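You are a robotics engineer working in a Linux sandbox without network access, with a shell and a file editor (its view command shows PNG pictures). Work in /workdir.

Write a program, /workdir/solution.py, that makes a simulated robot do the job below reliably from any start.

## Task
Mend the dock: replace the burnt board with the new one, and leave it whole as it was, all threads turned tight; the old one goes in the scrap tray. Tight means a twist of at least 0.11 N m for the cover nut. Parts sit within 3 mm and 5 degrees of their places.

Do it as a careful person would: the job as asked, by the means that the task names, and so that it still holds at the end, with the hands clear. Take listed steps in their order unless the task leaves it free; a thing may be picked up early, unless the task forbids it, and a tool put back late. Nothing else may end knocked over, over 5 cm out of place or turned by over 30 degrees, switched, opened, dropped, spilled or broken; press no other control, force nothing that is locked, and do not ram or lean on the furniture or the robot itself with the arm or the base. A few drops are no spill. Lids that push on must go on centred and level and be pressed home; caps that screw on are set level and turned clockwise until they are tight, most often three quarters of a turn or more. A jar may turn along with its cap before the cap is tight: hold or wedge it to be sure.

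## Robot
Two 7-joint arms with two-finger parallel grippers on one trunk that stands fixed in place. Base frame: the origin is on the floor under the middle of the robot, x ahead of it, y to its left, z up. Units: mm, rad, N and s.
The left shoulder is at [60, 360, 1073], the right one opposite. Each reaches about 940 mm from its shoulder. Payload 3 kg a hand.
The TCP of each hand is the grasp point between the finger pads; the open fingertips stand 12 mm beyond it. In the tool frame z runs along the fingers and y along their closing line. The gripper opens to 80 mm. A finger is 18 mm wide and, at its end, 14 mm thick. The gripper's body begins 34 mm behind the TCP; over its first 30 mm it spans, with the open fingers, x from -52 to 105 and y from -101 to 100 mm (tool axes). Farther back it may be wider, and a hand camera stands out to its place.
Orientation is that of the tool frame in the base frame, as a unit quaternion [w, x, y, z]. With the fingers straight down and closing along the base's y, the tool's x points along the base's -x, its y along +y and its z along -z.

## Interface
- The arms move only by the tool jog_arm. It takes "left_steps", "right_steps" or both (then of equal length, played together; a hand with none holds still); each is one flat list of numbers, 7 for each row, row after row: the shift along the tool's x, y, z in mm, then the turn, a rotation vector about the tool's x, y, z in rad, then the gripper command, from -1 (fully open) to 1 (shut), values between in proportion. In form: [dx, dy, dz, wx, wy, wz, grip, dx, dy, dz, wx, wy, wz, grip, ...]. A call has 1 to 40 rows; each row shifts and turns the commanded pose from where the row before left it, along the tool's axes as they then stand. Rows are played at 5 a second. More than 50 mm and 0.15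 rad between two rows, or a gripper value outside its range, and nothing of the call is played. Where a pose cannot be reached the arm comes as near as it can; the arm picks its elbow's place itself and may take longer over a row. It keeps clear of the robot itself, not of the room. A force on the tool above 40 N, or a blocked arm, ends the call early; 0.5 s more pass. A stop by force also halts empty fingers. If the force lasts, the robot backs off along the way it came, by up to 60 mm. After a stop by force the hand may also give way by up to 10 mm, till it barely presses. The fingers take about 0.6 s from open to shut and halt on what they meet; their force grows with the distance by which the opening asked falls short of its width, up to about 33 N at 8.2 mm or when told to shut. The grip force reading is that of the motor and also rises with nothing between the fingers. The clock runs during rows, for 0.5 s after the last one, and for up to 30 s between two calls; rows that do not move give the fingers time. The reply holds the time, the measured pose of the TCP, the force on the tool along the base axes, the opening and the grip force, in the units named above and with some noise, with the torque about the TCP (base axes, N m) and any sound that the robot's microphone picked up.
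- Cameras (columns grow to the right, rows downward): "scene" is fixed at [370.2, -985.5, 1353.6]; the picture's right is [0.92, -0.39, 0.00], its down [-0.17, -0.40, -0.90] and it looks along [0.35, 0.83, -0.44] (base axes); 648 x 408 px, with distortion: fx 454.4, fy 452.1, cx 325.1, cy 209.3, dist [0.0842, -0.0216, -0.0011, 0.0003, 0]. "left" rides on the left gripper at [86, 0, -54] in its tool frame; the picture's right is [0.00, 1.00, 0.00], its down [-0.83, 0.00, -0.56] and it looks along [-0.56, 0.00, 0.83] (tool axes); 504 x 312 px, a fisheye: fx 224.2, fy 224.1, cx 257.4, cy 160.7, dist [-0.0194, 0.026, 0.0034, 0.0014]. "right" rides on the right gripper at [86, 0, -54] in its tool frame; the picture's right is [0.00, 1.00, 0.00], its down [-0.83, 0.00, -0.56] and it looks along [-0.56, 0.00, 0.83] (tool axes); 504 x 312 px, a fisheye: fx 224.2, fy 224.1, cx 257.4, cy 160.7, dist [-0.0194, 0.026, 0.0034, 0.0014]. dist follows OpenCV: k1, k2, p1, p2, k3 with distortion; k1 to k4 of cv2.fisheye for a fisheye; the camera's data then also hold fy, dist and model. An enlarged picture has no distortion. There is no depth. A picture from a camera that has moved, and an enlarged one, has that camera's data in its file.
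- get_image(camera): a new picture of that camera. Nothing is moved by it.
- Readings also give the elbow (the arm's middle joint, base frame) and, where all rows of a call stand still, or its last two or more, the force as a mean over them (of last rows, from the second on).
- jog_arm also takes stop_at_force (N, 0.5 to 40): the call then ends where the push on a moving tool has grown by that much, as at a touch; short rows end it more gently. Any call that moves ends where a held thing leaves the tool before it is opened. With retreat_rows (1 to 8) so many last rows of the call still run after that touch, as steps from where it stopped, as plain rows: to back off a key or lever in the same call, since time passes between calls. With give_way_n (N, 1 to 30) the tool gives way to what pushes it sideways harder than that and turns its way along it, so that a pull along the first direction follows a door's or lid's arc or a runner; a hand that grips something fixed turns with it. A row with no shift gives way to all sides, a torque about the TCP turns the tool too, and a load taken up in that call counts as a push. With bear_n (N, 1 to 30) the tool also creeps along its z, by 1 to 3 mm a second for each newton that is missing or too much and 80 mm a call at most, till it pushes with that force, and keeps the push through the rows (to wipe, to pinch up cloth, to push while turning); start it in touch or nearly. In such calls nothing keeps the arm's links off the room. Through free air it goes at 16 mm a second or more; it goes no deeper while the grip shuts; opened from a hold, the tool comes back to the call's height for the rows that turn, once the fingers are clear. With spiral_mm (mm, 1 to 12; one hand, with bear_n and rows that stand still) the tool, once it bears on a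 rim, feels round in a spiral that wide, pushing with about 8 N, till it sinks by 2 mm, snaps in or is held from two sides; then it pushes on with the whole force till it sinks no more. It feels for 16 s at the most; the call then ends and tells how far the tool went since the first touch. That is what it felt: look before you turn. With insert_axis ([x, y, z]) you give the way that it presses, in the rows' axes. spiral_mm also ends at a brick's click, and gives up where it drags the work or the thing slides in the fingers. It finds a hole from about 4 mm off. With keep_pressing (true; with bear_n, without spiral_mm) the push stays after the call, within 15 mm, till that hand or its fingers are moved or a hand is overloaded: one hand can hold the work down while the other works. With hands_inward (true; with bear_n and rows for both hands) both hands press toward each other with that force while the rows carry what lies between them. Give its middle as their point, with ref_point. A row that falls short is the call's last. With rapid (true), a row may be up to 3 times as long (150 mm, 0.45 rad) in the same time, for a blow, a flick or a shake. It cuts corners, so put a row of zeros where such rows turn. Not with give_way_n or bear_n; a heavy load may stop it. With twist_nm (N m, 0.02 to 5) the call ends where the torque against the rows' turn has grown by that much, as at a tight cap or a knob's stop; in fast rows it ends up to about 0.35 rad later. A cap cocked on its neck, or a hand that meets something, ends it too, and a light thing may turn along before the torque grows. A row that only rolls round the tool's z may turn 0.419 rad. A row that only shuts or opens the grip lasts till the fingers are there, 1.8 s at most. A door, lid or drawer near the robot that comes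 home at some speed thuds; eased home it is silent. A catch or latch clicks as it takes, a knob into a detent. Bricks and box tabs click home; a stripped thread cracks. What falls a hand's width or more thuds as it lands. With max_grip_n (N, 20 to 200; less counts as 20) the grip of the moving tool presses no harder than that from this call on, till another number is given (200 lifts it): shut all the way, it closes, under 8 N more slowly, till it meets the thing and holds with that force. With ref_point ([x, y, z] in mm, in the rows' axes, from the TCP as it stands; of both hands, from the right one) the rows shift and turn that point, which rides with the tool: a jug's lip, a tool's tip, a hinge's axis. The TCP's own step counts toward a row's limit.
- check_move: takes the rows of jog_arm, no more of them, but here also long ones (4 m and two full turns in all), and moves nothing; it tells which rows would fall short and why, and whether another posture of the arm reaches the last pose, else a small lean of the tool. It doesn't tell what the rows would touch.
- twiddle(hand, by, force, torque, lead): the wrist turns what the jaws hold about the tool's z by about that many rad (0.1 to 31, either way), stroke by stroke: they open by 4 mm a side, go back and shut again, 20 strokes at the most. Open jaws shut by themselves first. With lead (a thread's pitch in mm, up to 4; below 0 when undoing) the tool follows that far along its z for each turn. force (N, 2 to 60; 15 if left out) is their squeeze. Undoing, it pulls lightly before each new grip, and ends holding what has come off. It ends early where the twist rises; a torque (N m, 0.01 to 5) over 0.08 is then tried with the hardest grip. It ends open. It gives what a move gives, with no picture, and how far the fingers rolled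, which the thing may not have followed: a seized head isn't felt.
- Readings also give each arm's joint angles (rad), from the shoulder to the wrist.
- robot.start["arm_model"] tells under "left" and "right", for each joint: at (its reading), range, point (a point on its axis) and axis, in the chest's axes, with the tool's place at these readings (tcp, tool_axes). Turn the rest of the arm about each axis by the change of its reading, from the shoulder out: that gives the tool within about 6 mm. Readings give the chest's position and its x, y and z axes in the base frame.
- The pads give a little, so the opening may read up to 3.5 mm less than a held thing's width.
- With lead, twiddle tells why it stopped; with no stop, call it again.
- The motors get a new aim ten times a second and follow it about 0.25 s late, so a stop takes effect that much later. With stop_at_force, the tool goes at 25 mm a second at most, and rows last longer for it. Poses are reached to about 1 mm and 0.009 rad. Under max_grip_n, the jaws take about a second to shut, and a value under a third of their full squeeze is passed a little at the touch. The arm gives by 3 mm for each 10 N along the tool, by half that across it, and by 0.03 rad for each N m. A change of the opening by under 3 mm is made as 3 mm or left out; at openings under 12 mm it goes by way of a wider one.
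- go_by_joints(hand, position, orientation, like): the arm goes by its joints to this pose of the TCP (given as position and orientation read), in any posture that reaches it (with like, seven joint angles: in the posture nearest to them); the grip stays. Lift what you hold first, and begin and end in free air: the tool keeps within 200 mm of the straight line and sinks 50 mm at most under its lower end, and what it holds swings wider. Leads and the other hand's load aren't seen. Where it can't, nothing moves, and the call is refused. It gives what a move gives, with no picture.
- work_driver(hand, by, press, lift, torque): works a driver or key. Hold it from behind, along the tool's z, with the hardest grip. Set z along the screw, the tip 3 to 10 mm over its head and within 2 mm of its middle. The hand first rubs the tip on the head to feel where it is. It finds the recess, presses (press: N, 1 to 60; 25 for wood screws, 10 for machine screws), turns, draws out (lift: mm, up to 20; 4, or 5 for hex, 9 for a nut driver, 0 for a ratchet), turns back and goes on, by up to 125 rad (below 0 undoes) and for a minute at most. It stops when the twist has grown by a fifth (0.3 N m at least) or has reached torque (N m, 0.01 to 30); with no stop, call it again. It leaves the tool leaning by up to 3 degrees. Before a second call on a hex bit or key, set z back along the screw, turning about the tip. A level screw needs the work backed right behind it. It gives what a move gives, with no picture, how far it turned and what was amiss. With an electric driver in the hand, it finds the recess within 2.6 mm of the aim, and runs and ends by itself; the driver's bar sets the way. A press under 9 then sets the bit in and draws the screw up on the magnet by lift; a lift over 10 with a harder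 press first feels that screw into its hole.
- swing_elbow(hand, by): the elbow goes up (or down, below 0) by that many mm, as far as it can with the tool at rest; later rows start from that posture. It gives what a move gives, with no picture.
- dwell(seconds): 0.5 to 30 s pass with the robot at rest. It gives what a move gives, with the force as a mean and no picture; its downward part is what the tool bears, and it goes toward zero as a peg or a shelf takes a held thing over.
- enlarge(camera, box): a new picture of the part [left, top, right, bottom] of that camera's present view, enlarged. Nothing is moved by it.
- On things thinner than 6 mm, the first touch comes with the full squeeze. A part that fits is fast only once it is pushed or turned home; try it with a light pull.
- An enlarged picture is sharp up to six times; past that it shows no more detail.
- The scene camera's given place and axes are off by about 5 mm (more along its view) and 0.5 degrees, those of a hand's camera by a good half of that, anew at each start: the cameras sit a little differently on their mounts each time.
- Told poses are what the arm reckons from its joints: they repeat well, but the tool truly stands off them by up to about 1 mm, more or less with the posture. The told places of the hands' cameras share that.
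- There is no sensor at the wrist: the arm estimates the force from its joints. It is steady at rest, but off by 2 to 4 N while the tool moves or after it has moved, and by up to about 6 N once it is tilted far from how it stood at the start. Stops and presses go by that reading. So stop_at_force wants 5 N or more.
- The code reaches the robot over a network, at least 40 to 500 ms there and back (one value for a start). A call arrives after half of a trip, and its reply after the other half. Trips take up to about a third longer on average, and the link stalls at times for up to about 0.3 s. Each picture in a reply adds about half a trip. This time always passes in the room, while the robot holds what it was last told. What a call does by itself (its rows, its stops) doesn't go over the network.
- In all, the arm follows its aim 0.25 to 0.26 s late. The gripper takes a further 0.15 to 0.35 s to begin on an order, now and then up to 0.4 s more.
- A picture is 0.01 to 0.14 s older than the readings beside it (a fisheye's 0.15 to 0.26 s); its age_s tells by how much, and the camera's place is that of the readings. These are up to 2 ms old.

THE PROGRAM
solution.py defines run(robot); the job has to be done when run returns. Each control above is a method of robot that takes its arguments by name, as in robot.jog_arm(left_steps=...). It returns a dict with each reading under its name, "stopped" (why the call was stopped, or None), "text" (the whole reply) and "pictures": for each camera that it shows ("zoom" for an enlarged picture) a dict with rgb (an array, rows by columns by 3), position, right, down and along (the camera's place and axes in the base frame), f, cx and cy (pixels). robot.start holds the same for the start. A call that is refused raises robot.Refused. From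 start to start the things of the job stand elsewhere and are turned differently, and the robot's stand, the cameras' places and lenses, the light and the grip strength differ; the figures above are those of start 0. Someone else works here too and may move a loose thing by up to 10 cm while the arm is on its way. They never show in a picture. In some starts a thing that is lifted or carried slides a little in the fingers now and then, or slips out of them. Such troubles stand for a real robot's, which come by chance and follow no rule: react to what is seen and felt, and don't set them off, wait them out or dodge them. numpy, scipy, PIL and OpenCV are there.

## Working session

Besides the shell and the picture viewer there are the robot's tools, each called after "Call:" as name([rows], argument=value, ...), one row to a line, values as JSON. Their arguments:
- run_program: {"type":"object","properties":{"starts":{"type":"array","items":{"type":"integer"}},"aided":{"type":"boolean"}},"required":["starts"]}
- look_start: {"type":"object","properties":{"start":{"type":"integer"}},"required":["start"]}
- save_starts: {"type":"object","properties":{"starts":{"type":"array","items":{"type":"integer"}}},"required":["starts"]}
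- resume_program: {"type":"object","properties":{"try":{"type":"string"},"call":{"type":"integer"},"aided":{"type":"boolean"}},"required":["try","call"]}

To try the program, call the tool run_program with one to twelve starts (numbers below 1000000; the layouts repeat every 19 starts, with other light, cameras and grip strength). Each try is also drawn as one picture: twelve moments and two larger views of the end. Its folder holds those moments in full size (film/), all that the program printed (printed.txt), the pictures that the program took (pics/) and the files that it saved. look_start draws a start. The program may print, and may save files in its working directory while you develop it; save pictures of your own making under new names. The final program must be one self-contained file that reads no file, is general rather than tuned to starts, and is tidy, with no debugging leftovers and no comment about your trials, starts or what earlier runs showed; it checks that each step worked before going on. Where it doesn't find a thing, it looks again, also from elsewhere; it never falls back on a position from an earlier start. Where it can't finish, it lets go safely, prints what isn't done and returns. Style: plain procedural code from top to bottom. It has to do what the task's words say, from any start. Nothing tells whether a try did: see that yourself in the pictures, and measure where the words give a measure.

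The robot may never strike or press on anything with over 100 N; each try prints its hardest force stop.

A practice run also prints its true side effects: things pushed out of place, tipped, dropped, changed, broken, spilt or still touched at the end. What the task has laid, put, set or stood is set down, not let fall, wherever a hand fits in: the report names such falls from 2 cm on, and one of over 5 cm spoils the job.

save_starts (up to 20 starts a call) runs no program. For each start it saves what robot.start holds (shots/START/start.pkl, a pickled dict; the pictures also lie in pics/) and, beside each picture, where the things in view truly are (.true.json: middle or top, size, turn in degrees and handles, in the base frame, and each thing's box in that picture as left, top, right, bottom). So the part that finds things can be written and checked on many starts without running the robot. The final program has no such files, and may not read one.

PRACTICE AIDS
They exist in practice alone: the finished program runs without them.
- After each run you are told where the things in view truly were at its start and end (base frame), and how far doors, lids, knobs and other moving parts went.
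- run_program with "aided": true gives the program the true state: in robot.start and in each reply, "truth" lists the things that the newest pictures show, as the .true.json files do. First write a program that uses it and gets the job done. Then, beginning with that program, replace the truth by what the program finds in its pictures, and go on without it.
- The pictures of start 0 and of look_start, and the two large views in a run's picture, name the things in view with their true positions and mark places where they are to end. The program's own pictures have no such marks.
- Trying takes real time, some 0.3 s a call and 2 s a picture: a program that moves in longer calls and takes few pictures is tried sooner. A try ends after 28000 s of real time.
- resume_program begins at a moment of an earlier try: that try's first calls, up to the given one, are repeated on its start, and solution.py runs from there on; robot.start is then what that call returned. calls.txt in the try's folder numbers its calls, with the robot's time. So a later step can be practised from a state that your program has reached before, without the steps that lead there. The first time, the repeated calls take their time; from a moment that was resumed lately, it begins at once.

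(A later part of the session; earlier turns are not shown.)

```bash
        go(hand, above)
        lost.add(name)
        raise Setback(f"the fingers did not close on the {name}")
    off = offset_between(grasp, hand_pose(hand)) * [bool(shapes[name]["period"]), 0, 1, 0, 0, 0]
    hold = inverse(nudged(way["grip"], off[None])[0])
    own.update({"load": name, "hold": hold, "first hold": hold, "width": way["width"], "opening": way["opening"],
                "spare": spare})
    lift(hand, shapes[name].get("entry", 0) + 4)


def take(name, way, spare=None):
    """Measure the part once more and take it."""
    locate(use(way["hand"]), name, yaw_of(way["pose"]))
    fresh = plan_grasp(name, way) if shapes[name] is way["shape"] else None
    if fresh is None or fresh["odd"] > way["odd"] + 1.6:
        raise Setback(f"the {name} lies otherwise than planned for")
    close_on(name, fresh, levelled(places[name]) if spare is None else spare)


def set_down(hand, spot):
    """Carry the load to a level place, lower it till it rests and let go."""
    own = hands[hand]
    name, goal = own["load"], spot @ inverse(own["hold"])
    if not can_work(hand, goal, known_points(name), 0.0):
        goal = within_reach(hand, levelled(goal))
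    travel(hand, goal)
    lower(hand, goal, beyond=14.0, slow=8.0)
    let_go(hand)
    places[name] = pose_at([*places[name][:2, 3], spot[2, 3]], yaw_of(places[name]))


def put_back(hand):
    """After a setback, lay whatever the hand still holds on its spare place."""
    for _ in range(2):
        try:
            if hands[hand]["load"]:
                set_down(hand, hands[hand]["spare"])
        except Setback as setback:
            print(f"Setback: {setback}.")


def move_to_spot(name, way, yaws=None, also=lambda spot: True, half=None):
    spot = choose_spot(name, way, all_yaws(name, way) if yaws is None else yaws, also, half)
    take(name, way, spot)
    set_down(way["hand"], spot)
    locate(way["hand"], name)


def way_to(name, wanted):
    """A wanted way to take the part; the part is moved to where there is one, if need be."""
    for _ in range(3):
        ways = ways_to_take(name)
        for way in ways:
            if wanted(way):
                use(way["hand"])
                return way
        ends, points = [way for way in square_ways(name) if wanted(way)], known_points(name)
        if not ends:
            raise Stuck(f"no hand reaches the place for the {name}")
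        move_to_spot(name, ways[0], also=lambda spot: any(
            reach_left(end["hand"], spot) > 20 and serves_at(end, spot, points) for end in ends))
    raise Stuck(f"the {name} could not be brought within reach")


def turn_over(name):
    """Tip a fallen part onto its next side: take it with the hand leaning one way, set it down leaning the other."""
    hand, shape, points = "left", shapes[name], known_points(name)
    point, lean = shape["tipping"]
    grip = turned([0, TIPPING_LEAN, 0], point)

    def tipped(place):
        return raised(place @ turned([0, lean, 0], point), 60)

    def has_room(place):
        return reach_left(hand, place) > 50 and all(
            can_work(hand, raised(pose, -drop), points, 60) for pose, drop in ((place @ grip, 0), (tipped(place), 55)))

    move_to_spot(name, way_to(name, lambda way: way["hand"] == hand), [90.0], has_room, TIPPING_ROOM)
    if shapes[name] is not shape:
        return
    place = levelled(places[name])
    place = place @ pose_at([0, 0, 0], -wrap(yaw_of(place) - 90) // 1 if not shape["period"] else 0)
    if shape["period"] == 180 and abs(wrap(yaw_of(place) - 90)) > 90:
        place = place @ pose_at([0, 0, 0], 180)
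    if abs(wrap(yaw_of(place) - 90)) > 20 or not has_room(place):
        raise Setback(f"the {name} did not stay where it was to be turned over")
    _, width, opening = shape["jaws"][0]
    close_on(name, dict(hand=hand, pose=place @ grip, grip=grip, width=width, opening=opening), place)
    way = poses_between(hand, hands[hand]["aim"], place @ turned([0, lean, 0], point), 100.0)
    low = np.r_[corners_at(name, hands[hand]["hold"]), BODY_CORNERS, [[9, 0, -12], [-9, 0, -12]]]
    way = [raised(pose, place[2, 3] + 5 - carry_points(pose, low)[:, 2].min()) for pose in way]
    go(hand, *way)
    lower(hand, raised(way[-1], -5), beyond=5.0, slow=8.0)
    let_go(hand)
    go(hand, raised(hands[hand]["aim"], 50), raised(place, 130))
    places[name] = place
    lost.add(name)


def spot_in_tray(name, way):
    """Where this way can lay the part in the tray, best with the hand's bulky side over the dock; or None."""
    tray, points, corners = places["tray"], known_points(name), shapes[name]["corners"]
    x, y, _ = tray[:3, 3] - places["housing"][:3, 3]
    offsets, spots = np.arange(-20, 21, 4), []
    for swing in (0, -10, 10, -20, 20, -40, 40):
        for point in carry_points(tray, [[i, j, TRAY_FLOOR[2]] for i in offsets for j in offsets]):
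            spot = pose_at(point, np.degrees(np.arctan2(y, x)) + swing - way["turn"])
            room = (TRAY_FLOOR[:2] - np.abs(carry_points(inverse(tray) @ spot, corners)[:, :2])).min()
            if room >= 4:
                spots.append((min(room, 14) + min(reach_left(way["hand"], spot @ way["grip"]), 20) - abs(swing) / 5, spot))
    roomy = dict(way, opening=way["opening"] + 4)
    return next((spot for _, spot in sorted(spots, key=lambda spot: -spot[0]) if serves_at(roomy, spot, points)), None)


def lay_in_tray(name, way):
    """Lay the load in the tray, after making sure where the tray is."""
    hand = way["hand"]
    for _ in range(3):
        spot = spot_in_tray(name, dict(way, grip=inverse(hands[hand]["hold"])))
        if spot is None:
            break
        travel(hand, raised(spot @ inverse(hands[hand]["hold"]), 30))
        before = places["tray"]
        tray = recognise([look_past_load(hand)], "tray", before)
        if tray is None:
            break
        places["tray"] = levelled(tray)
        if apart(tray, before) < 4:
            return set_down(hand, spot)
    lost.add("tray")
    raise Setback("the tray was not where it had been seen")


def push_home(hand, name, seat):
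    """Lower the load into its seat; where it lands on something, try again a little to each side."""
    entry, goal = shapes[name]["entry"], seat @ inverse(hands[hand]["hold"])
    around = [(0, 0)] + [(radius, angle) for radius in (0.6, 1.2) for angle in (0, 180, 90, 270, 45, 225, 135, 315)]
    for radius, angle in around:
        shifted = pose_at(carry_points(pose_at([0, 0, 0], yaw_of(seat) + angle), [radius, 0, 0])) @ goal
        align(hand, raised(shifted, entry + 2.5))
        if lower(hand, shifted, beyond=2.0, slow=entry + 3) < min(entry / 2, 2.0):
            return
    lift(hand, entry + 5)
    raise Setback(f"the {name} did not go into its place")


def fit_in_dock(hand, name):
    """Carry the load over the housing, measure the one against the other and put it in."""
    own, entry = hands[hand], shapes[name]["entry"]
    for stage in range(1 if name == "cover" else 2):
        goal = seat_of(name) @ inverse(own["hold"])
        if name == "cover":
            travel(hand, within_reach(hand, raised(goal, entry + 6) @ pose_at([18, 0, 0])))
        elif stage == 0:
            travel(hand, raised(goal, RIM_HEIGHT + 6 - seats[name][2, 3]))
        else:
            go(hand, raised(goal, own["aim"][2, 3] - goal[2, 3]), step=5.0)
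            if lower(hand, raised(goal, entry + 6)) > 2:
                lift(hand, 10)
                raise Setback(f"the {name} met something on its way in")
        measure_hold(hand)
        housing = confirm(hand, HOUSING, places["housing"], corners_at("housing"))
        if housing is None:
            raise Setback("the dock was not where it had been seen")
        note_place("housing", housing)
    goal = seat_of(name) @ inverse(own["hold"])
    go(hand, raised(goal, own["aim"][2, 3] - goal[2, 3]), step=5.0)
    push_home(hand, name, seat_of(name))
    let_go(hand)


def grip_nut_on_stud(hand, name):
    set_jaws(hand, shapes[name]["jaws"][0][2])
    grasp = pose_at(places[name][:3, 3] + shapes[name]["grip"], yaw_of(hands[hand]["aim"]))
    align(hand, raised(grasp, 13))
    if lower(hand, grasp) > 2.5:
        go(hand, raised(grasp, 30))
        raise Setback("the fingers met something on their way down to the nut")


def twiddle(hand, by, **options):
    reply = call("twiddle", hand=hand, by=by, force=30, lead=THREAD_PITCH * np.sign(by), **options)
    hands[hand].update(aim=hand_pose(hand), grip=1 - jaw_width(hand) / 40)
    return reply["stopped"] or ""


# ---------------------------------------------------------------- the steps of the job
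# Each step makes one attempt and gives whether a last look showed it done.

TIGHT = 0.25        # N m asked of the wrist, well over the 0.11 that counts as tight


def is_on_stud(name):
    return is_upright(name) and apart(places[name], seat_of(name)) < 4 and places[name][2, 3] > mat_height() + 30


def is_in_tray(name):
    x, y, z = carry_points(inverse(places["tray"]), corners_at(name)).T
    return np.abs(x).max() < TRAY_FLOOR[0] + 4 and np.abs(y).max() < TRAY_FLOOR[1] + 4 and z.min() < TRAY_FLOOR[2] + 5


def set_aside(name):
    if not is_aside(name):
        locate_dock()
        move_to_spot(name, ways_to_take(name)[0])
    return is_aside(name)


def unscrew(name):
    if not is_on_stud(name):
        return set_aside(name)
    hand = use(best_hand(seat_of(name)))
    way = next(way for way in square_ways(name) if way["hand"] == hand)
    spot = choose_spot(name, way, all_yaws(name, way))
    locate(hand, "cover")
    locate_dock()
    locate(use(hand), name)
    if not is_on_stud(name):
        return False
    grip_nut_on_stud(hand, name)
    own = hands[hand]
    for _ in range(5):
        twiddle(hand, -31)
        if jaw_width(hand) < way["width"] + 2.5:
            break
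    else:
        go(hand, raised(own["aim"], 30))
        raise Setback(f"the {name} did not come off")
    own.update(load=name, grip=1.0, hold=inverse(way["grip"]), width=way["width"], opening=way["opening"], spare=spot)
    set_down(hand, spot)
    locate(hand, name)
    return is_aside(name)


def scrap(name):
    if "new board" not in seats:
        hand = locate_dock()
        turn = yaw_of(inverse(places["housing"]) @ locate(hand, name))
        seats["new board"] = seats[name] = seats[name] @ pose_at([0, 0, 0], 180 * round(turn / 180))
        search(hand, "tray", places["tray"][:3, 3])
    if not is_in_tray(name):
        way = way_to(name, lambda way: spot_in_tray(name, way) is not None)
        take(name, way, None if is_aside(name) else choose_spot(name, way, all_yaws(name, way)))
        lay_in_tray(name, way)
        locate(way["hand"], name, yaw_of(hands[way["hand"]]["aim"]))
    return is_in_tray(name)


def way_to_seat(name):
    """A nearly square way to take the part, with which the hand can also put it into its seat."""
    seat, points = seat_of(name), known_points(name)
    enough = min(20, max(reach_left(hand, seat) for hand in hands))
    return way_to(name, lambda way: way["odd"] <= (2.6 if shapes[name]["period"] else 0)
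                  and reach_left(way["hand"], seat) >= enough
                  and (not shapes[name]["period"] or serves_at(way, seat, points)))


def fit(name):
    slack = 1.3 if name == "cover" else 1.0
    if not is_upright(name):
        turn_over(name)
    elif not is_aside(name) and not is_seated(name, slack):
        set_aside(name)
    elif is_aside(name):
        locate_dock()
        way = way_to_seat(name)
        take(name, way, choose_spot(name, way, all_yaws(name, way)) if tilt_of(places[name]) > 6 else None)
        fit_in_dock(way["hand"], name)
        if name != "cover":
            locate(way["hand"], "housing")
        locate(way["hand"], name)
    return is_seated(name, slack)


def put_nut_on_stud(name):
    """Set the nut on the tip of its stud. Gives the hand, which still holds it."""
    way = way_to_seat(name)
    hand, seat = way["hand"], seat_of(name)
    corners = carry_points(seat, corners_of(NUT))
    views = look_closely(hand, corners, two_sides(hand, seat), 32.0)
    stud, score = fit_from(views, STUD, seat, [2, 2, 0.5, 0.02, 0.02, 0.01])
    if score < SURE:
        raise Setback(f"the stud for the {name} was not seen")
    take(name, way)
    yaw = yaw_of(hands[hand]["aim"])
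    tip = STUD_TOP - COVER_TOP
    travel(hand, within_reach(hand, pose_at(stud[:3, 3], yaw) @ pose_at([8, 0, tip + 6 + shapes[name]["grip"][2]])))
    measure_hold(hand)
    stud = confirm(hand, STUD, stud, corners)
    if stud is None:
        raise Setback(f"the stud for the {name} was not where it had been seen")
    yaw = yaw_of(hands[hand]["aim"] @ hands[hand]["hold"])
    push_home(hand, name, pose_at(stud[:3, 3] + [0, 0, tip - shapes[name]["entry"]], yaw))
    places[name], hands[hand]["load"] = hand_pose(hand) @ hands[hand]["hold"], None
    return hand


def screw_on(name):
    if not is_upright(name):
        turn_over(name)
        return False
    if not is_aside(name) and not is_on_stud(name):
        set_aside(name)
        return False
    locate_dock()
    if is_on_stud(name):
        hand = use(best_hand(seat_of(name)))
        locate(hand, name)
        if not is_on_stud(name):
            return False
        grip_nut_on_stud(hand, name)
    else:
        hand = put_nut_on_stud(name)
    tight = any("rose to the torque" in twiddle(hand, 31, torque=TIGHT) for _ in range(4))
    set_jaws(hand, shapes[name]["jaws"][0][2])
    go(hand, within_reach(hand, raised(hands[hand]["aim"], 30)), step=10.0)
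    places[name] = seat_of(name)
    locate_dock()
    locate(use(hand), name)
    return tight and is_on_stud(name) and abs(places[name][2, 3] - seat_of(name)[2, 3]) < 1.5


def attempts(step, name):
    """Run a step until it reports that it is done, first finding whatever has gone astray."""
    for _ in range(12):
        try:
            for thing in sorted(lost):
                search(use(best_hand(places[thing])), thing, places[thing][:3, 3])
            if step(name):
                return
        except Setback as setback:
            print(f"Setback: {setback}.")
            put_back(state["working"])
    raise Stuck(f"the {name} could not be handled")


def prepare(robot):
    state.update({"robot": robot, "readings": dict(robot.start), "working": "left", "right end": -np.inf})
    for memory in (places, seats, lost):
        memory.clear()
    shapes.update({name: ways[0] for name, ways in SHAPES.items()})
    chest = pose_at(robot.start["chest position"])
    chest[:3, :3] = np.transpose(robot.start["chest axes"])
    for hand in SIDES:
        picture = robot.start["pictures"][hand]
        hands[hand] = dict(aim=hand_pose(hand), grip=-1.0, load=None, calibrated=False, mount=np.eye(4),
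                           shoulder=carry_points(chest, robot.start["arm_model"][hand]["point"][0]),
                           camera=inverse(hand_pose(hand)) @ told_pose(picture), lens=lens_of(picture),
                           size=picture["rgb"].shape[1::-1], cast=colour_cast(np.asarray(picture["rgb"])))


def survey():
    """Find the dock, calibrate the hand that works at it, and find the tray and the new board."""
    park("right")
    find_dock("left")
    state["right end"] = places["housing"][1, 3] - 220
    feel_height()
    dock = places["housing"][:3, 3]
    search(state["working"], "tray", dock + [0, -80, 0])
    state["right end"] = min(places["tray"][1, 3] - 84, dock[1] - 170)
    search(use("left"), "new board", dock + [0, 140, 0])


def run(robot):
    prepare(robot)
    steps = [("unscrew the left nut", unscrew, "left nut"), ("unscrew the right nut", unscrew, "right nut"),
             ("lift off the cover", set_aside, "cover"), ("lift off the shield", set_aside, "shield"),
             ("scrap the burnt board", scrap, "burnt board"), ("fit the new board", fit, "new board"),
             ("put back the shield", fit, "shield"), ("put back the cover", fit, "cover"),
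             ("tighten the left nut", screw_on, "left nut"), ("tighten the right nut", screw_on, "right nut")]
    try:
        survey()
        while steps:
            attempts(*steps[0][1:])
            steps.pop(0)
        print("The dock is mended.")
    except (Stuck, Setback, robot.Refused) as trouble:
        print(f"Stopped: {trouble}. Not done: {'; '.join(step[0] for step in steps)}.")
        put_back(state["working"])
    park(state["working"])
EOF
python3 - <<'EOF'
s=open('/workdir/src/f_job.py').read()
s=s.replace('''        return yaw_of(places["housing"]) + wrap(yaw_of(places[name]) - yaw_of(places["housing"]), 360).round(-1) // 90 * 0 + np.array([0, 180, 90, -90])
''','''        return yaw_of(places["housing"]) + np.array([0, 180, 90, -90])
''')
s=s.replace('''    place = levelled(places[name])
    place = place @ pose_at([0, 0, 0], -wrap(yaw_of(place) - 90) // 1 if not shape["period"] else 0)
    if shape["period"] == 180 and abs(wrap(yaw_of(place) - 90)) > 90:
        place = place @ pose_at([0, 0, 0], 180)
''','''    place = pose_at(places[name][:3, 3], 90 + wrap(yaw_of(places[name]) - 90, shape["period"] or 0.01))
''')
s=s.replace('''    locate(hand, "cover")
    locate_dock()
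    locate(use(hand), name)
    if not is_on_stud(name):
        return False
    grip_nut_on_stud(hand, name)
    own''','''    locate_dock()
    locate(use(hand), name)
    if not is_on_stud(name):
        return False
    grip_nut_on_stud(hand, name)
    own''')
open('/workdir/src/f_job.py','w').write(s)
EOF
cat > dev/dbg.py <<'EOF'


# ---- development logging
import time as _t, sys as _sys, traceback as _tb
np.set_printoptions(precision=2,suppress=True,linewidth=200)
def _show(p): return 'None' if p is None else '%.1f %.1f %.1f y%.1f t%.1f'%(*p[:3,3],yaw_of(p),tilt_of(p))
def _mname(model):
    if model is STUD: return 'stud'
    for k,t in SHAPES.items():
        for i,sh in enumerate(t):
            if sh['model'] is model: return k+('#%d'%i if i else '')
    return '..'
def _fmt(a):
    if isinstance(a,np.ndarray): return '['+_show(a)+']' if a.shape==(4,4) else str(a) if a.size<7 else '..'
    if isinstance(a,dict):
        if 'hand' in a: return '{%s turn%s op%s odd%s tilt%.0f}'%(a['hand'],a.get('turn'),a['opening'],a.get('odd'),tilt_of(a['pose']) if 'pose' in a else 0)
        if 'model' in a: return _mname(a['model'])
        return 'v%s'%a.get('n','')
    if isinstance(a,list): return _mname(a) if not(a and isinstance(a[0],dict) and 'told' in a[0]) else 'v'+'+'.join(str(v['n']) for v in a)
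    if isinstance(a,tuple): return '('+', '.join(_fmt(x) for x in a)+')'
    if isinstance(a,float): return '%.2f'%a
    if callable(a): return ''
    return str(a)
_depth=[0];_n=[0];_quiet=[0]
def _log(*a): print('%6.1f'%state['readings']['clock'],' '*_depth[0]+' '.join(str(x) for x in a))
def _wrap(name,enter=False):
    f=globals()[name]
    def g(*a,**k):
        if enter: _log('>',name,*[_fmt(x) for x in a],'c%d'%_n[0])
        _depth[0]+=1;_quiet[0]+=name=='identify'
        try: r=f(*a,**k)
        finally: _depth[0]-=1;_quiet[0]-=name=='identify'
        if not enter or r is not None: _log(name,*([] if enter else [_fmt(x) for x in a]),'->',_fmt(r))
        return r
    g.__name__=name;globals()[name]=g
_call=call
def call(control,**k):
    r=_call(control,**k);_n[0]+=1
    if control=='twiddle': _log('twiddle',k['by'],r['stopped'],r.get('fingers rolled'),_show(hand_pose(k['hand'])),jaw_width(k['hand']))
    elif r.get('stopped') or any('reach' in x for x in r):
        h=state['working'];s=r['stopped'] or ''
        _log('  stop:','touch' if 'as much as was asked' in s else s.split('): ')[-1][:60],[x for x in r if 'reach' in x] or '',_show(hand_pose(h)),jaw_width(h),'F',r.get(h+'_force'))
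    return r
_look=look;_meta=[]
def look(hand,corners=None):
    v=_look(hand,corners);v['n']=len(_meta);o=hands[hand]
    _meta.append(dict(n=v['n'],hand=hand,pose=hand_pose(hand),width=jaw_width(hand),mount=o['mount'],cast=o['cast'],told=v['told'],load=o['load'],hold=o.get('hold'),clock=state['readings']['clock'],fits=[],
        lshape=[s is shapes[o['load']] for s in SHAPES[o['load']]].index(True) if o['load'] else 0,places=dict(places),shapes={k:[s is x for s in SHAPES[k]].index(True) for k,x in shapes.items()}))
    return v
_ff=fit_from
def fit_from(views,model,guess,spread,prior=None,prior_spread=None):
    r=_ff(views,model,guess,spread,prior,prior_spread);nm=_mname(model)
    for v in views: _meta[v['n']]['fits'].append(dict(name=nm,guess=guess,pose=r[0],score=r[1],spread=spread,prior=prior,prior_spread=prior_spread,views=[w['n'] for w in views]))
    if not _quiet[0]: _log('  fit',_fmt(views),nm,_show(r[0]),'s%.2f'%r[1])
    return r
_mh=measure_hold
def measure_hold(hand):
    b=hands[hand]['hold']
    try: _mh(hand)
    finally: _log('hold',_show(inverse(hands[hand]['hold'])),'change',offset_between(b,hands[hand]['hold']))
_al=align
def align(hand,goal,tolerance=0.4):
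    n=_n[0];_al(hand,goal,tolerance);_log('align',_n[0]-n,offset_between(goal,hand_pose(hand))[:3])
_is=is_seated
def is_seated(name,slack=1.0):
    r=_is(name,slack)
    if slack<2: _log('SEATED',name,r,offset_between(seat_of(name),places[name]))
    return r
for _k in 'unscrew set_aside scrap fit screw_on close_on set_down lay_in_tray fit_in_dock push_home calibrate feel_height search find_dock park move_to_spot turn_over'.split(): _wrap(_k,True)
for _k in 'lower choose_spot solve_mount raise_camera identify'.split(): _wrap(_k)
_run=run
def run(robot):
    import pickle,io,contextlib
    t=_t.time();buf=open('log.txt','w',buffering=1)
    with contextlib.redirect_stdout(buf):
        try: _run(robot)
        except BaseException: print(_tb.format_exc())
    buf.close();pickle.dump(_meta,open('meta.pkl','wb'))
    L=open('log.txt').read().split('\n')
    print('\n'.join(l for l in L if l and not l[:6].replace('.','').strip().isdigit())[-1200:]);print('real',round(_t.time()-t))
EOF
dev/build.sh && python3 -m pyflakes final.py 2>&1 | head; OMP_NUM_THREADS=1 OPENBLAS_NUM_THREADS=1 python3 dev/t6.py | cut -c1-150
```

```text
1674 final.py
python3.13: No module named pyflakes
burnt board 6 old 0.79 new 0.71 min 0.65 dmed [0.01 0.   0.01 0.01 0.01 0.01] t 0.20
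cover 73 old 0.89 new 0.91 min 0.54 dmed [0. 0. 0. 0. 0. 0.] t 0.08
housing 35 old 0.83 new 0.84 min 0.47 dmed [0. 0. 0. 0. 0. 0.] t 0.11
     014_start3 48 0.71 0.69 [ 0.94 -1.39  1.49  0.37 -0.45 -0.15] new board 744.84 139.09 860.86 yaw 94.77 tilt 0.70
left nut 33 old 0.96 new 0.93 min 0.61 dmed [0.01 0.01 0.03 0.   0.   0.  ] t 0.14
     014_start1 22 0.89 0.61 [-0.01  0.11 -0.1   0.    0.01  0.  ] None 649.65 86.85 896.20 yaw -94.96 tilt 0.02
     014_start15 21 0.94 0.75 [-0.01 -0.22  0.16  0.01 -0.   -0.  ] None 779.90 22.37 896.86 yaw -91.88 tilt 0.01
new board 12 old 0.89 new 0.89 min 0.79 dmed [0.01 0.   0.01 0.   0.01 0.01] t 0.18
shield 13 old 0.93 new 0.94 min 0.89 dmed [0. 0. 0. 0. 0. 0.] t 0.32
stud 4 old 0.00 new 0.86 min 0.81 dmed [0.5  0.29 0.74 0.01 0.01 0.  ] t 0.11
     014_start3 68 0.00 0.81 [ 0.12  0.25  0.75 -0.01  0.   -0.  ] left nut 737.65 193.55 898.83 yaw -85.04 tilt 0.01
     014_start3 69 0.00 0.90 [-3.17 -1.52 -0.06  0.01  0.01  0.  ] left nut 738.83 193.86 898.27 yaw -85.04 tilt 0.01
     014_start3 74 0.00 0.81 [ 0.03 -0.08  0.72 -0.01  0.01 -0.  ] left nut 737.54 193.44 898.68 yaw -84.97 tilt 0.01
     014_start3 75 0.00 0.93 [-0.89  0.33  1.03  0.    0.01 -0.  ] left nut 738.96 193.58 898.21 yaw -84.97 tilt 0.01
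tray 8 old 0.83 new 0.84 min 0.79 dmed [1.25 1.21 1.73 0.19 0.27 0.14] t 0.07
     014_start1 9 0.79 0.83 [ 0.54 -0.48 -1.85 -1.7   0.28 -0.23] None 612.27 -25.38 858.34 yaw 28.38 tilt 0.44
     014_start3 9 0.86 0.91 [ 2.67 -1.52  1.77 -0.08  0.24  0.12] None 746.09 -8.89 859.40 yaw 178.42 tilt 0.43
     014_start3 37 0.86 0.92 [ 2.59 -1.47  1.68 -0.    0.28  0.09] None 746.16 -8.72 859.47 yaw 178.38 tilt 0.48
     014_start3 41 0.81 0.79 [ 0.04 -0.28 -0.97  0.   -0.27  0.15] burnt board 745.99 -9.12 857.16 yaw 178.79 tilt 0.65
     014_start10 9 0.78 0.81 [-0.33  0.95 -0.18 -1.26  0.17 -0.17] None 606.17 -100.96 859.63 yaw 25.89 tilt 0.26
     014_start10 37 0.85 0.80 [-1.96  2.63  1.9  -0.3  -0.05  0.11] None 605.19 -101.48 860.54 yaw 26.31 tilt 0.37
     014_start10 41 0.84 0.83 [-0.38 -0.52 -0.85 -0.13 -0.28  0.27] burnt board 606.54 -104.04 857.40 yaw 26.28 tilt 0.81
     014_start15 9 0.82 0.80 [ 2.31  2.28  2.07 -0.25 -0.3   0.11] None 750.10 -222.34 858.56 yaw 89.78 tilt 1.13
```

```bash
cd /workdir; ls; ls dev src; wc -l src/*.py; cat dev/build.sh; cat src/a_head.py
```

```text
dev
final.py
pics
runs
shots
solution.py
src
start0
dev:
H1.npy
M1.npy
build.sh
col.py
dbg.py
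e1.py
e10.py
e11.py
e2.py
e3.py
e4.py
e5.py
e6.py
e7.py
e8.py
e9.py
lg.sh
lib0.py
mont.py
src_v1
sv.py
t1.py
t2.py
t3.py
t4.py
t5.py
t6.py
t7.py
t8.py
t9.py
tab.py
vt.py
x_lean.py
x_settle.py

src:
a_head.py
b_models.py
c_vision.py
d_robot.py
e_look.py
f_job.py
   59 src/a_head.py
  128 src/b_models.py
  393 src/c_vision.py
  249 src/d_robot.py
  361 src/e_look.py
  484 src/f_job.py
 1674 total
#!/bin/bash
cd /workdir; cat src/[a-f]_*.py > final.py
if [ "$1" = final ]; then cp final.py solution.py; else cat final.py dev/dbg.py $2 > solution.py; fi
python3 -c "import ast;ast.parse(open('solution.py').read())" && python3 -c "exec(open('solution.py').read())" && wc -l final.py
"""Mend the dock: open it, scrap the burnt board, fit the new one, close it and tighten the nuts.

Parts are found by fitting simple solid models to the pictures of the hand cameras.
Lengths are in mm and angles in degrees; a pose is a 4 x 4 matrix in the base frame.
"""
import cv2
import numpy as np
from scipy.optimize import least_squares
from scipy.spatial.transform import Rotation


# ---------------------------------------------------------------- geometry

def unit(vectors):
    return vectors / (np.linalg.norm(vectors, axis=-1, keepdims=True) + 1e-9)


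def pose_at(position, yaw=0.0):
    pose = np.eye(4)
    pose[:3, :3] = Rotation.from_euler("z", yaw, degrees=True).as_matrix()
    pose[:3, 3] = position
    return pose


def turned(rotation_vector, position=(0, 0, 0)):
    pose = pose_at(position)
    pose[:3, :3] = Rotation.from_rotvec(rotation_vector, degrees=True).as_matrix()
    return pose


def carry_points(pose, points):
    return np.asarray(points, float) @ pose[:3, :3].T + pose[:3, 3]


def raised(pose, height):
    return pose_at([0, 0, height]) @ pose


def wrap(angle, period=360.0):
    return (angle + period / 2) % period - period / 2


def yaw_of(pose):
    return np.degrees(np.arctan2(-pose[0, 1], pose[1, 1]))


def tilt_of(pose):
    return np.degrees(np.arccos(min(1.0, abs(pose[2, 2]))))


def levelled(pose):
    return pose_at(pose[:3, 3], yaw_of(pose))


def apart(pose, other):
    return np.linalg.norm(pose[:2, 3] - other[:2, 3])


inverse = np.linalg.inv
```

```bash
cd /workdir; cat src/b_models.py
```

```text
# ---------------------------------------------------------------- part models
# A model is a list of convex solids in the part's own frame, z = 0 at its foot.
# A solid with a colour is looked for in the pictures; its weight tells how much it counts.

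def prism(outline, low, high, colour, weight):
    """A solid: its corners, its faces as planes, and points on its edges with the two faces that meet there."""
    count = len(outline)
    corners = np.array([[*point, z] for z in (low, high) for point in outline], float)
    normals = unit(np.cross(np.roll(corners[:count], -1, 0) - corners[:count], [0, 0, 1]))
    planes = np.r_[np.c_[normals, (normals * corners[:count]).sum(axis=1)], [[0, 0, 1, high + 0.03], [0, 0, -1, -low]]]
    pairs = [(k, (k + 1) % count) for k in range(count)]
    edges = [(a, b, a, count + 1) for a, b in pairs] + [(count + a, count + b, a, count) for a, b in pairs]
    edges += [(b, count + b, a, b) for a, b in pairs if high - low > 2]
    rows = []
    for start, end, *faces in edges:
        way = corners[end] - corners[start]
        steps = max(1, int(np.linalg.norm(way) / 2.5))
        rows += [[*(corners[start] + way * (k + 0.5) / steps), *unit(way), *faces] for k in range(steps)]
    rows = np.array(rows)
    return dict(corners=corners, planes=planes, points=rows[:, :3], tangents=rows[:, 3:6], faces=rows[:, 6:].astype(int),
                colour=colour, weight=weight)


def box(x, y, length, width, low, high, colour=None, weight=0.0):
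    corners = np.array([[1, 1], [-1, 1], [-1, -1], [1, -1]]) * [length / 2, width / 2] + [x, y]
    return prism(corners, low, high, colour, weight)


def disc(x, y, diameter, low, high, colour=None, weight=0.0):
    count = int(np.clip(diameter * 2, 6, 24))
    angles = np.arange(count) * 2 * np.pi / count
    radius = diameter / 2 / np.cos(np.pi / count)
    return prism(np.c_[x + radius * np.cos(angles), y + radius * np.sin(angles)], low, high, colour, weight)


def moved(model, pose):
    return [dict(solid, corners=carry_points(pose, solid["corners"]), points=carry_points(pose, solid["points"]),
                 tangents=solid["tangents"] @ pose[:3, :3].T,
                 planes=(solid["planes"] * [1, 1, 1, -1]) @ inverse(pose) * [1, 1, 1, -1]) for solid in model]


def corners_of(model):
    return np.concatenate([solid["corners"] for solid in model])


def board_model(transformer, capacitors):
    return ([box(0, 0, 60, 42, 0, 1.6, "pcb", 2),
             box(-3, 0, 19.8, 19.8, 1.6, 15.4, transformer, 2),
             box(-3, 0, 20.3, 6.7, 1.6, 15.8, "no " + transformer, 0.5),
             box(-23, -6, 8.8, 18, 1.6, 8.2, "white", 1.5)]
            + [disc(19, y, 7.6, 1.6, 11.9, capacitors, 0.5) for y in (-12, -2)]
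            + [disc(x, 16, 4, 1.6, 1.6, "no pcb", 0.1) for x in (-25, 25)])


def can_model(length, width, height):
    return [box(0, 0, length, width, 0, height - 0.1), box(0, 0, length, width, height, height, "grey", 1)]


STUD_X, HOLE_PITCH, THREAD_PITCH, MAT_THICKNESS = 56.0, 7.92, 0.8, 8.0
RIM_HEIGHT, COVER_TOP, STUD_TOP = 35.0, 39.0, 47.0

NUT = [disc(0, 0, 18, 2.5, 11, "black", 1), disc(0, 0, 13, 0, 2.5), disc(0, 0, 5.6, 11, 11, "dark", 0.1)]
FALLEN_NUT = [NUT[0], disc(0, 0, 13, 0, 2.5, "black", 0.3), NUT[2], disc(0, 0, 5.6, -0.05, -0.05, "dark", 0.1)]
STUD = [disc(0, 0, 5, 0, 7.2, "light", 1), disc(0, 0, 3.1, 7.2, 8, "light", 0.2)]
COVER = ([box(0, 0, 140, 100, 0, 4, "cover", 3)]
         + [box(0, y, 55, 12, 4, 22) for y in (-20.5, 20.5)]
         + [box(x, 0, 3.2, 8.2, 4, 4.5, "gold", 0.25) for x in (-12, -4, 4, 12)])
HOLES = np.array([[HOLE_PITCH * i, HOLE_PITCH * j, 27.05] for j in range(-2, 3) for i in range(-3, 4)])
SHIELD = can_model(69.2, 51.4, 27) + [disc(x, y, 1.9, z, z, "dark", 0.04) for x, y, z in HOLES]
WALLS = [(0, 48.5, 134, 3), (0, -48.5, 134, 3), (68.5, 0, 3, 94), (-68.5, 0, 3, 94)]
POSTS = [disc(x, 0, size, 0, top) for x in (-STUD_X, STUD_X) for size, top in ((12, RIM_HEIGHT), (5, STUD_TOP))]
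PINS = [disc(x, y, 3, 0, 17) for x in (-25, 25) for y in (-16, 16)]
HOUSING_WALLS = [box(*wall, 0, RIM_HEIGHT - 0.1) for wall in WALLS] + POSTS
HOUSING = HOUSING_WALLS + [box(*wall, RIM_HEIGHT, RIM_HEIGHT, "light", 0.5) for wall in WALLS]
TRAY = [box(0, 0, 115.5, 100, 21, 23.5, "red", 1), box(0, 0, 110, 95, 0, 21, "red", 0.5)]
TRAY_WALLS = [box(*wall, 0, 24) for wall in ((0, 47.5, 115, 5), (0, -47.5, 115, 5), (55, 0, 5, 100), (-55, 0, 5, 100))]
TRAY_FLOOR = np.array([52.0, 45.0, 4.0])


def shape(model, period, slant, rough=None, solid=None, floor=0.0, doubt=0.0, **handling):
    """One way in which a thing can lie.

    model: what is fitted; rough: what is searched for from afar; solid: what the hand keeps clear of;
    period: the turn after which it looks the same, 0 if round; slant: how far from level it is looked for;
    floor: the height that the fingertips stay above; doubt: what is taken off its score against the other ways.
    Handling: grip, the grasp point; jaws, for each way to close on it the turn, the width and the opening;
    entry, its way down into its seat; tipping, the grasp point and the hand's last lean for turning it over.
    """
    solid = solid or model[:4]
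    return dict(handling, model=model, period=period, slant=slant, rough=rough or model, floor=floor, doubt=doubt,
                corners=corners_of(solid), points=np.concatenate([part["points"] for part in solid]), solid=solid)


def board_shapes(transformer, capacitors):
    model = board_model(transformer, capacitors)
    return [shape(model, 360, 5.0, solid=model[:6], floor=1.6, grip=[-3, 0, 17.5], jaws=[(0, 19.5, 31)], entry=7.0),
            shape([box(0, 0, 42, 60, 14, 15.6, "pcb", 1), box(0, 0, 20, 20, 0, 14)], 180, 5.0, doubt=0.25,
                  grip=[0, 0, 19], jaws=[(0, 59.5, 72), (90, 41.5, 52)], tipping=([-12, 0, 18], 80))]


def fallen_shield(length, width, height, jaws, tipping):
    return shape(can_model(length, width, height), 180, 2.0, doubt=0.25, grip=[0, 0, height - 1],
                 jaws=jaws, tipping=([0, 0, height - 4], tipping))


NUT_SHAPES = [shape(NUT, 0, 0.1, solid=NUT[:2], grip=[0, 0, 13.5], jaws=[(0, 16.6, 30)], entry=3.0),
              shape(moved(FALLEN_NUT, turned([0, 180, 0], [0, 0, 11])), 0, 0.1, doubt=0.02,
                    grip=[0, 0, 13], jaws=[(0, 16.6, 30)], tipping=([0, 0, 15.7], 50)),
              shape(moved(FALLEN_NUT, turned([0, -90, 0], [6.75, 0, 9])), 360, 0.5, doubt=0.02,
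                    grip=[0, 0, 14], jaws=[(0, 17, 30), (90, 10.5, 24)], tipping=([-4, 0, 15.7], 50))]

# By thing: how it lies the right way up, then how else it may lie after a fall.
SHAPES = {
    "housing": [shape(HOUSING, 180, 0.2, [box(0, 0, 140, 100, 0, RIM_HEIGHT, "grey", 1)], HOUSING_WALLS + PINS)],
    "tray": [shape(TRAY, 180, 0.5, TRAY[:1], TRAY_WALLS)],
    "cover": [shape(COVER, 180, 2.0, solid=COVER[:3], floor=4.0, grip=[0, 0, 19], jaws=[(0, 52.7, 70)], entry=12.0)],
    "shield": [shape(SHIELD, 180, 2.0, SHIELD[:2], SHIELD[:1], grip=[0, 0, 28], entry=6.5,
                     jaws=[(0, 51.3, 58), (0, 51.3, 54.5), (90, 69, 78)]),
               fallen_shield(51.4, 69.2, 27, [(0, 69, 79), (90, 51.3, 58)], 56),
               fallen_shield(27, 69.2, 51.4, [(0, 69, 79), (90, 26.8, 36)], 50),
               fallen_shield(27, 51.4, 69.2, [(0, 51.3, 64), (90, 26.8, 36)], 50)],
    "burnt board": board_shapes("brown", "black"),
    "new board": board_shapes("yellow", "blue"),
    "left nut": NUT_SHAPES,
    "right nut": NUT_SHAPES,
}
```

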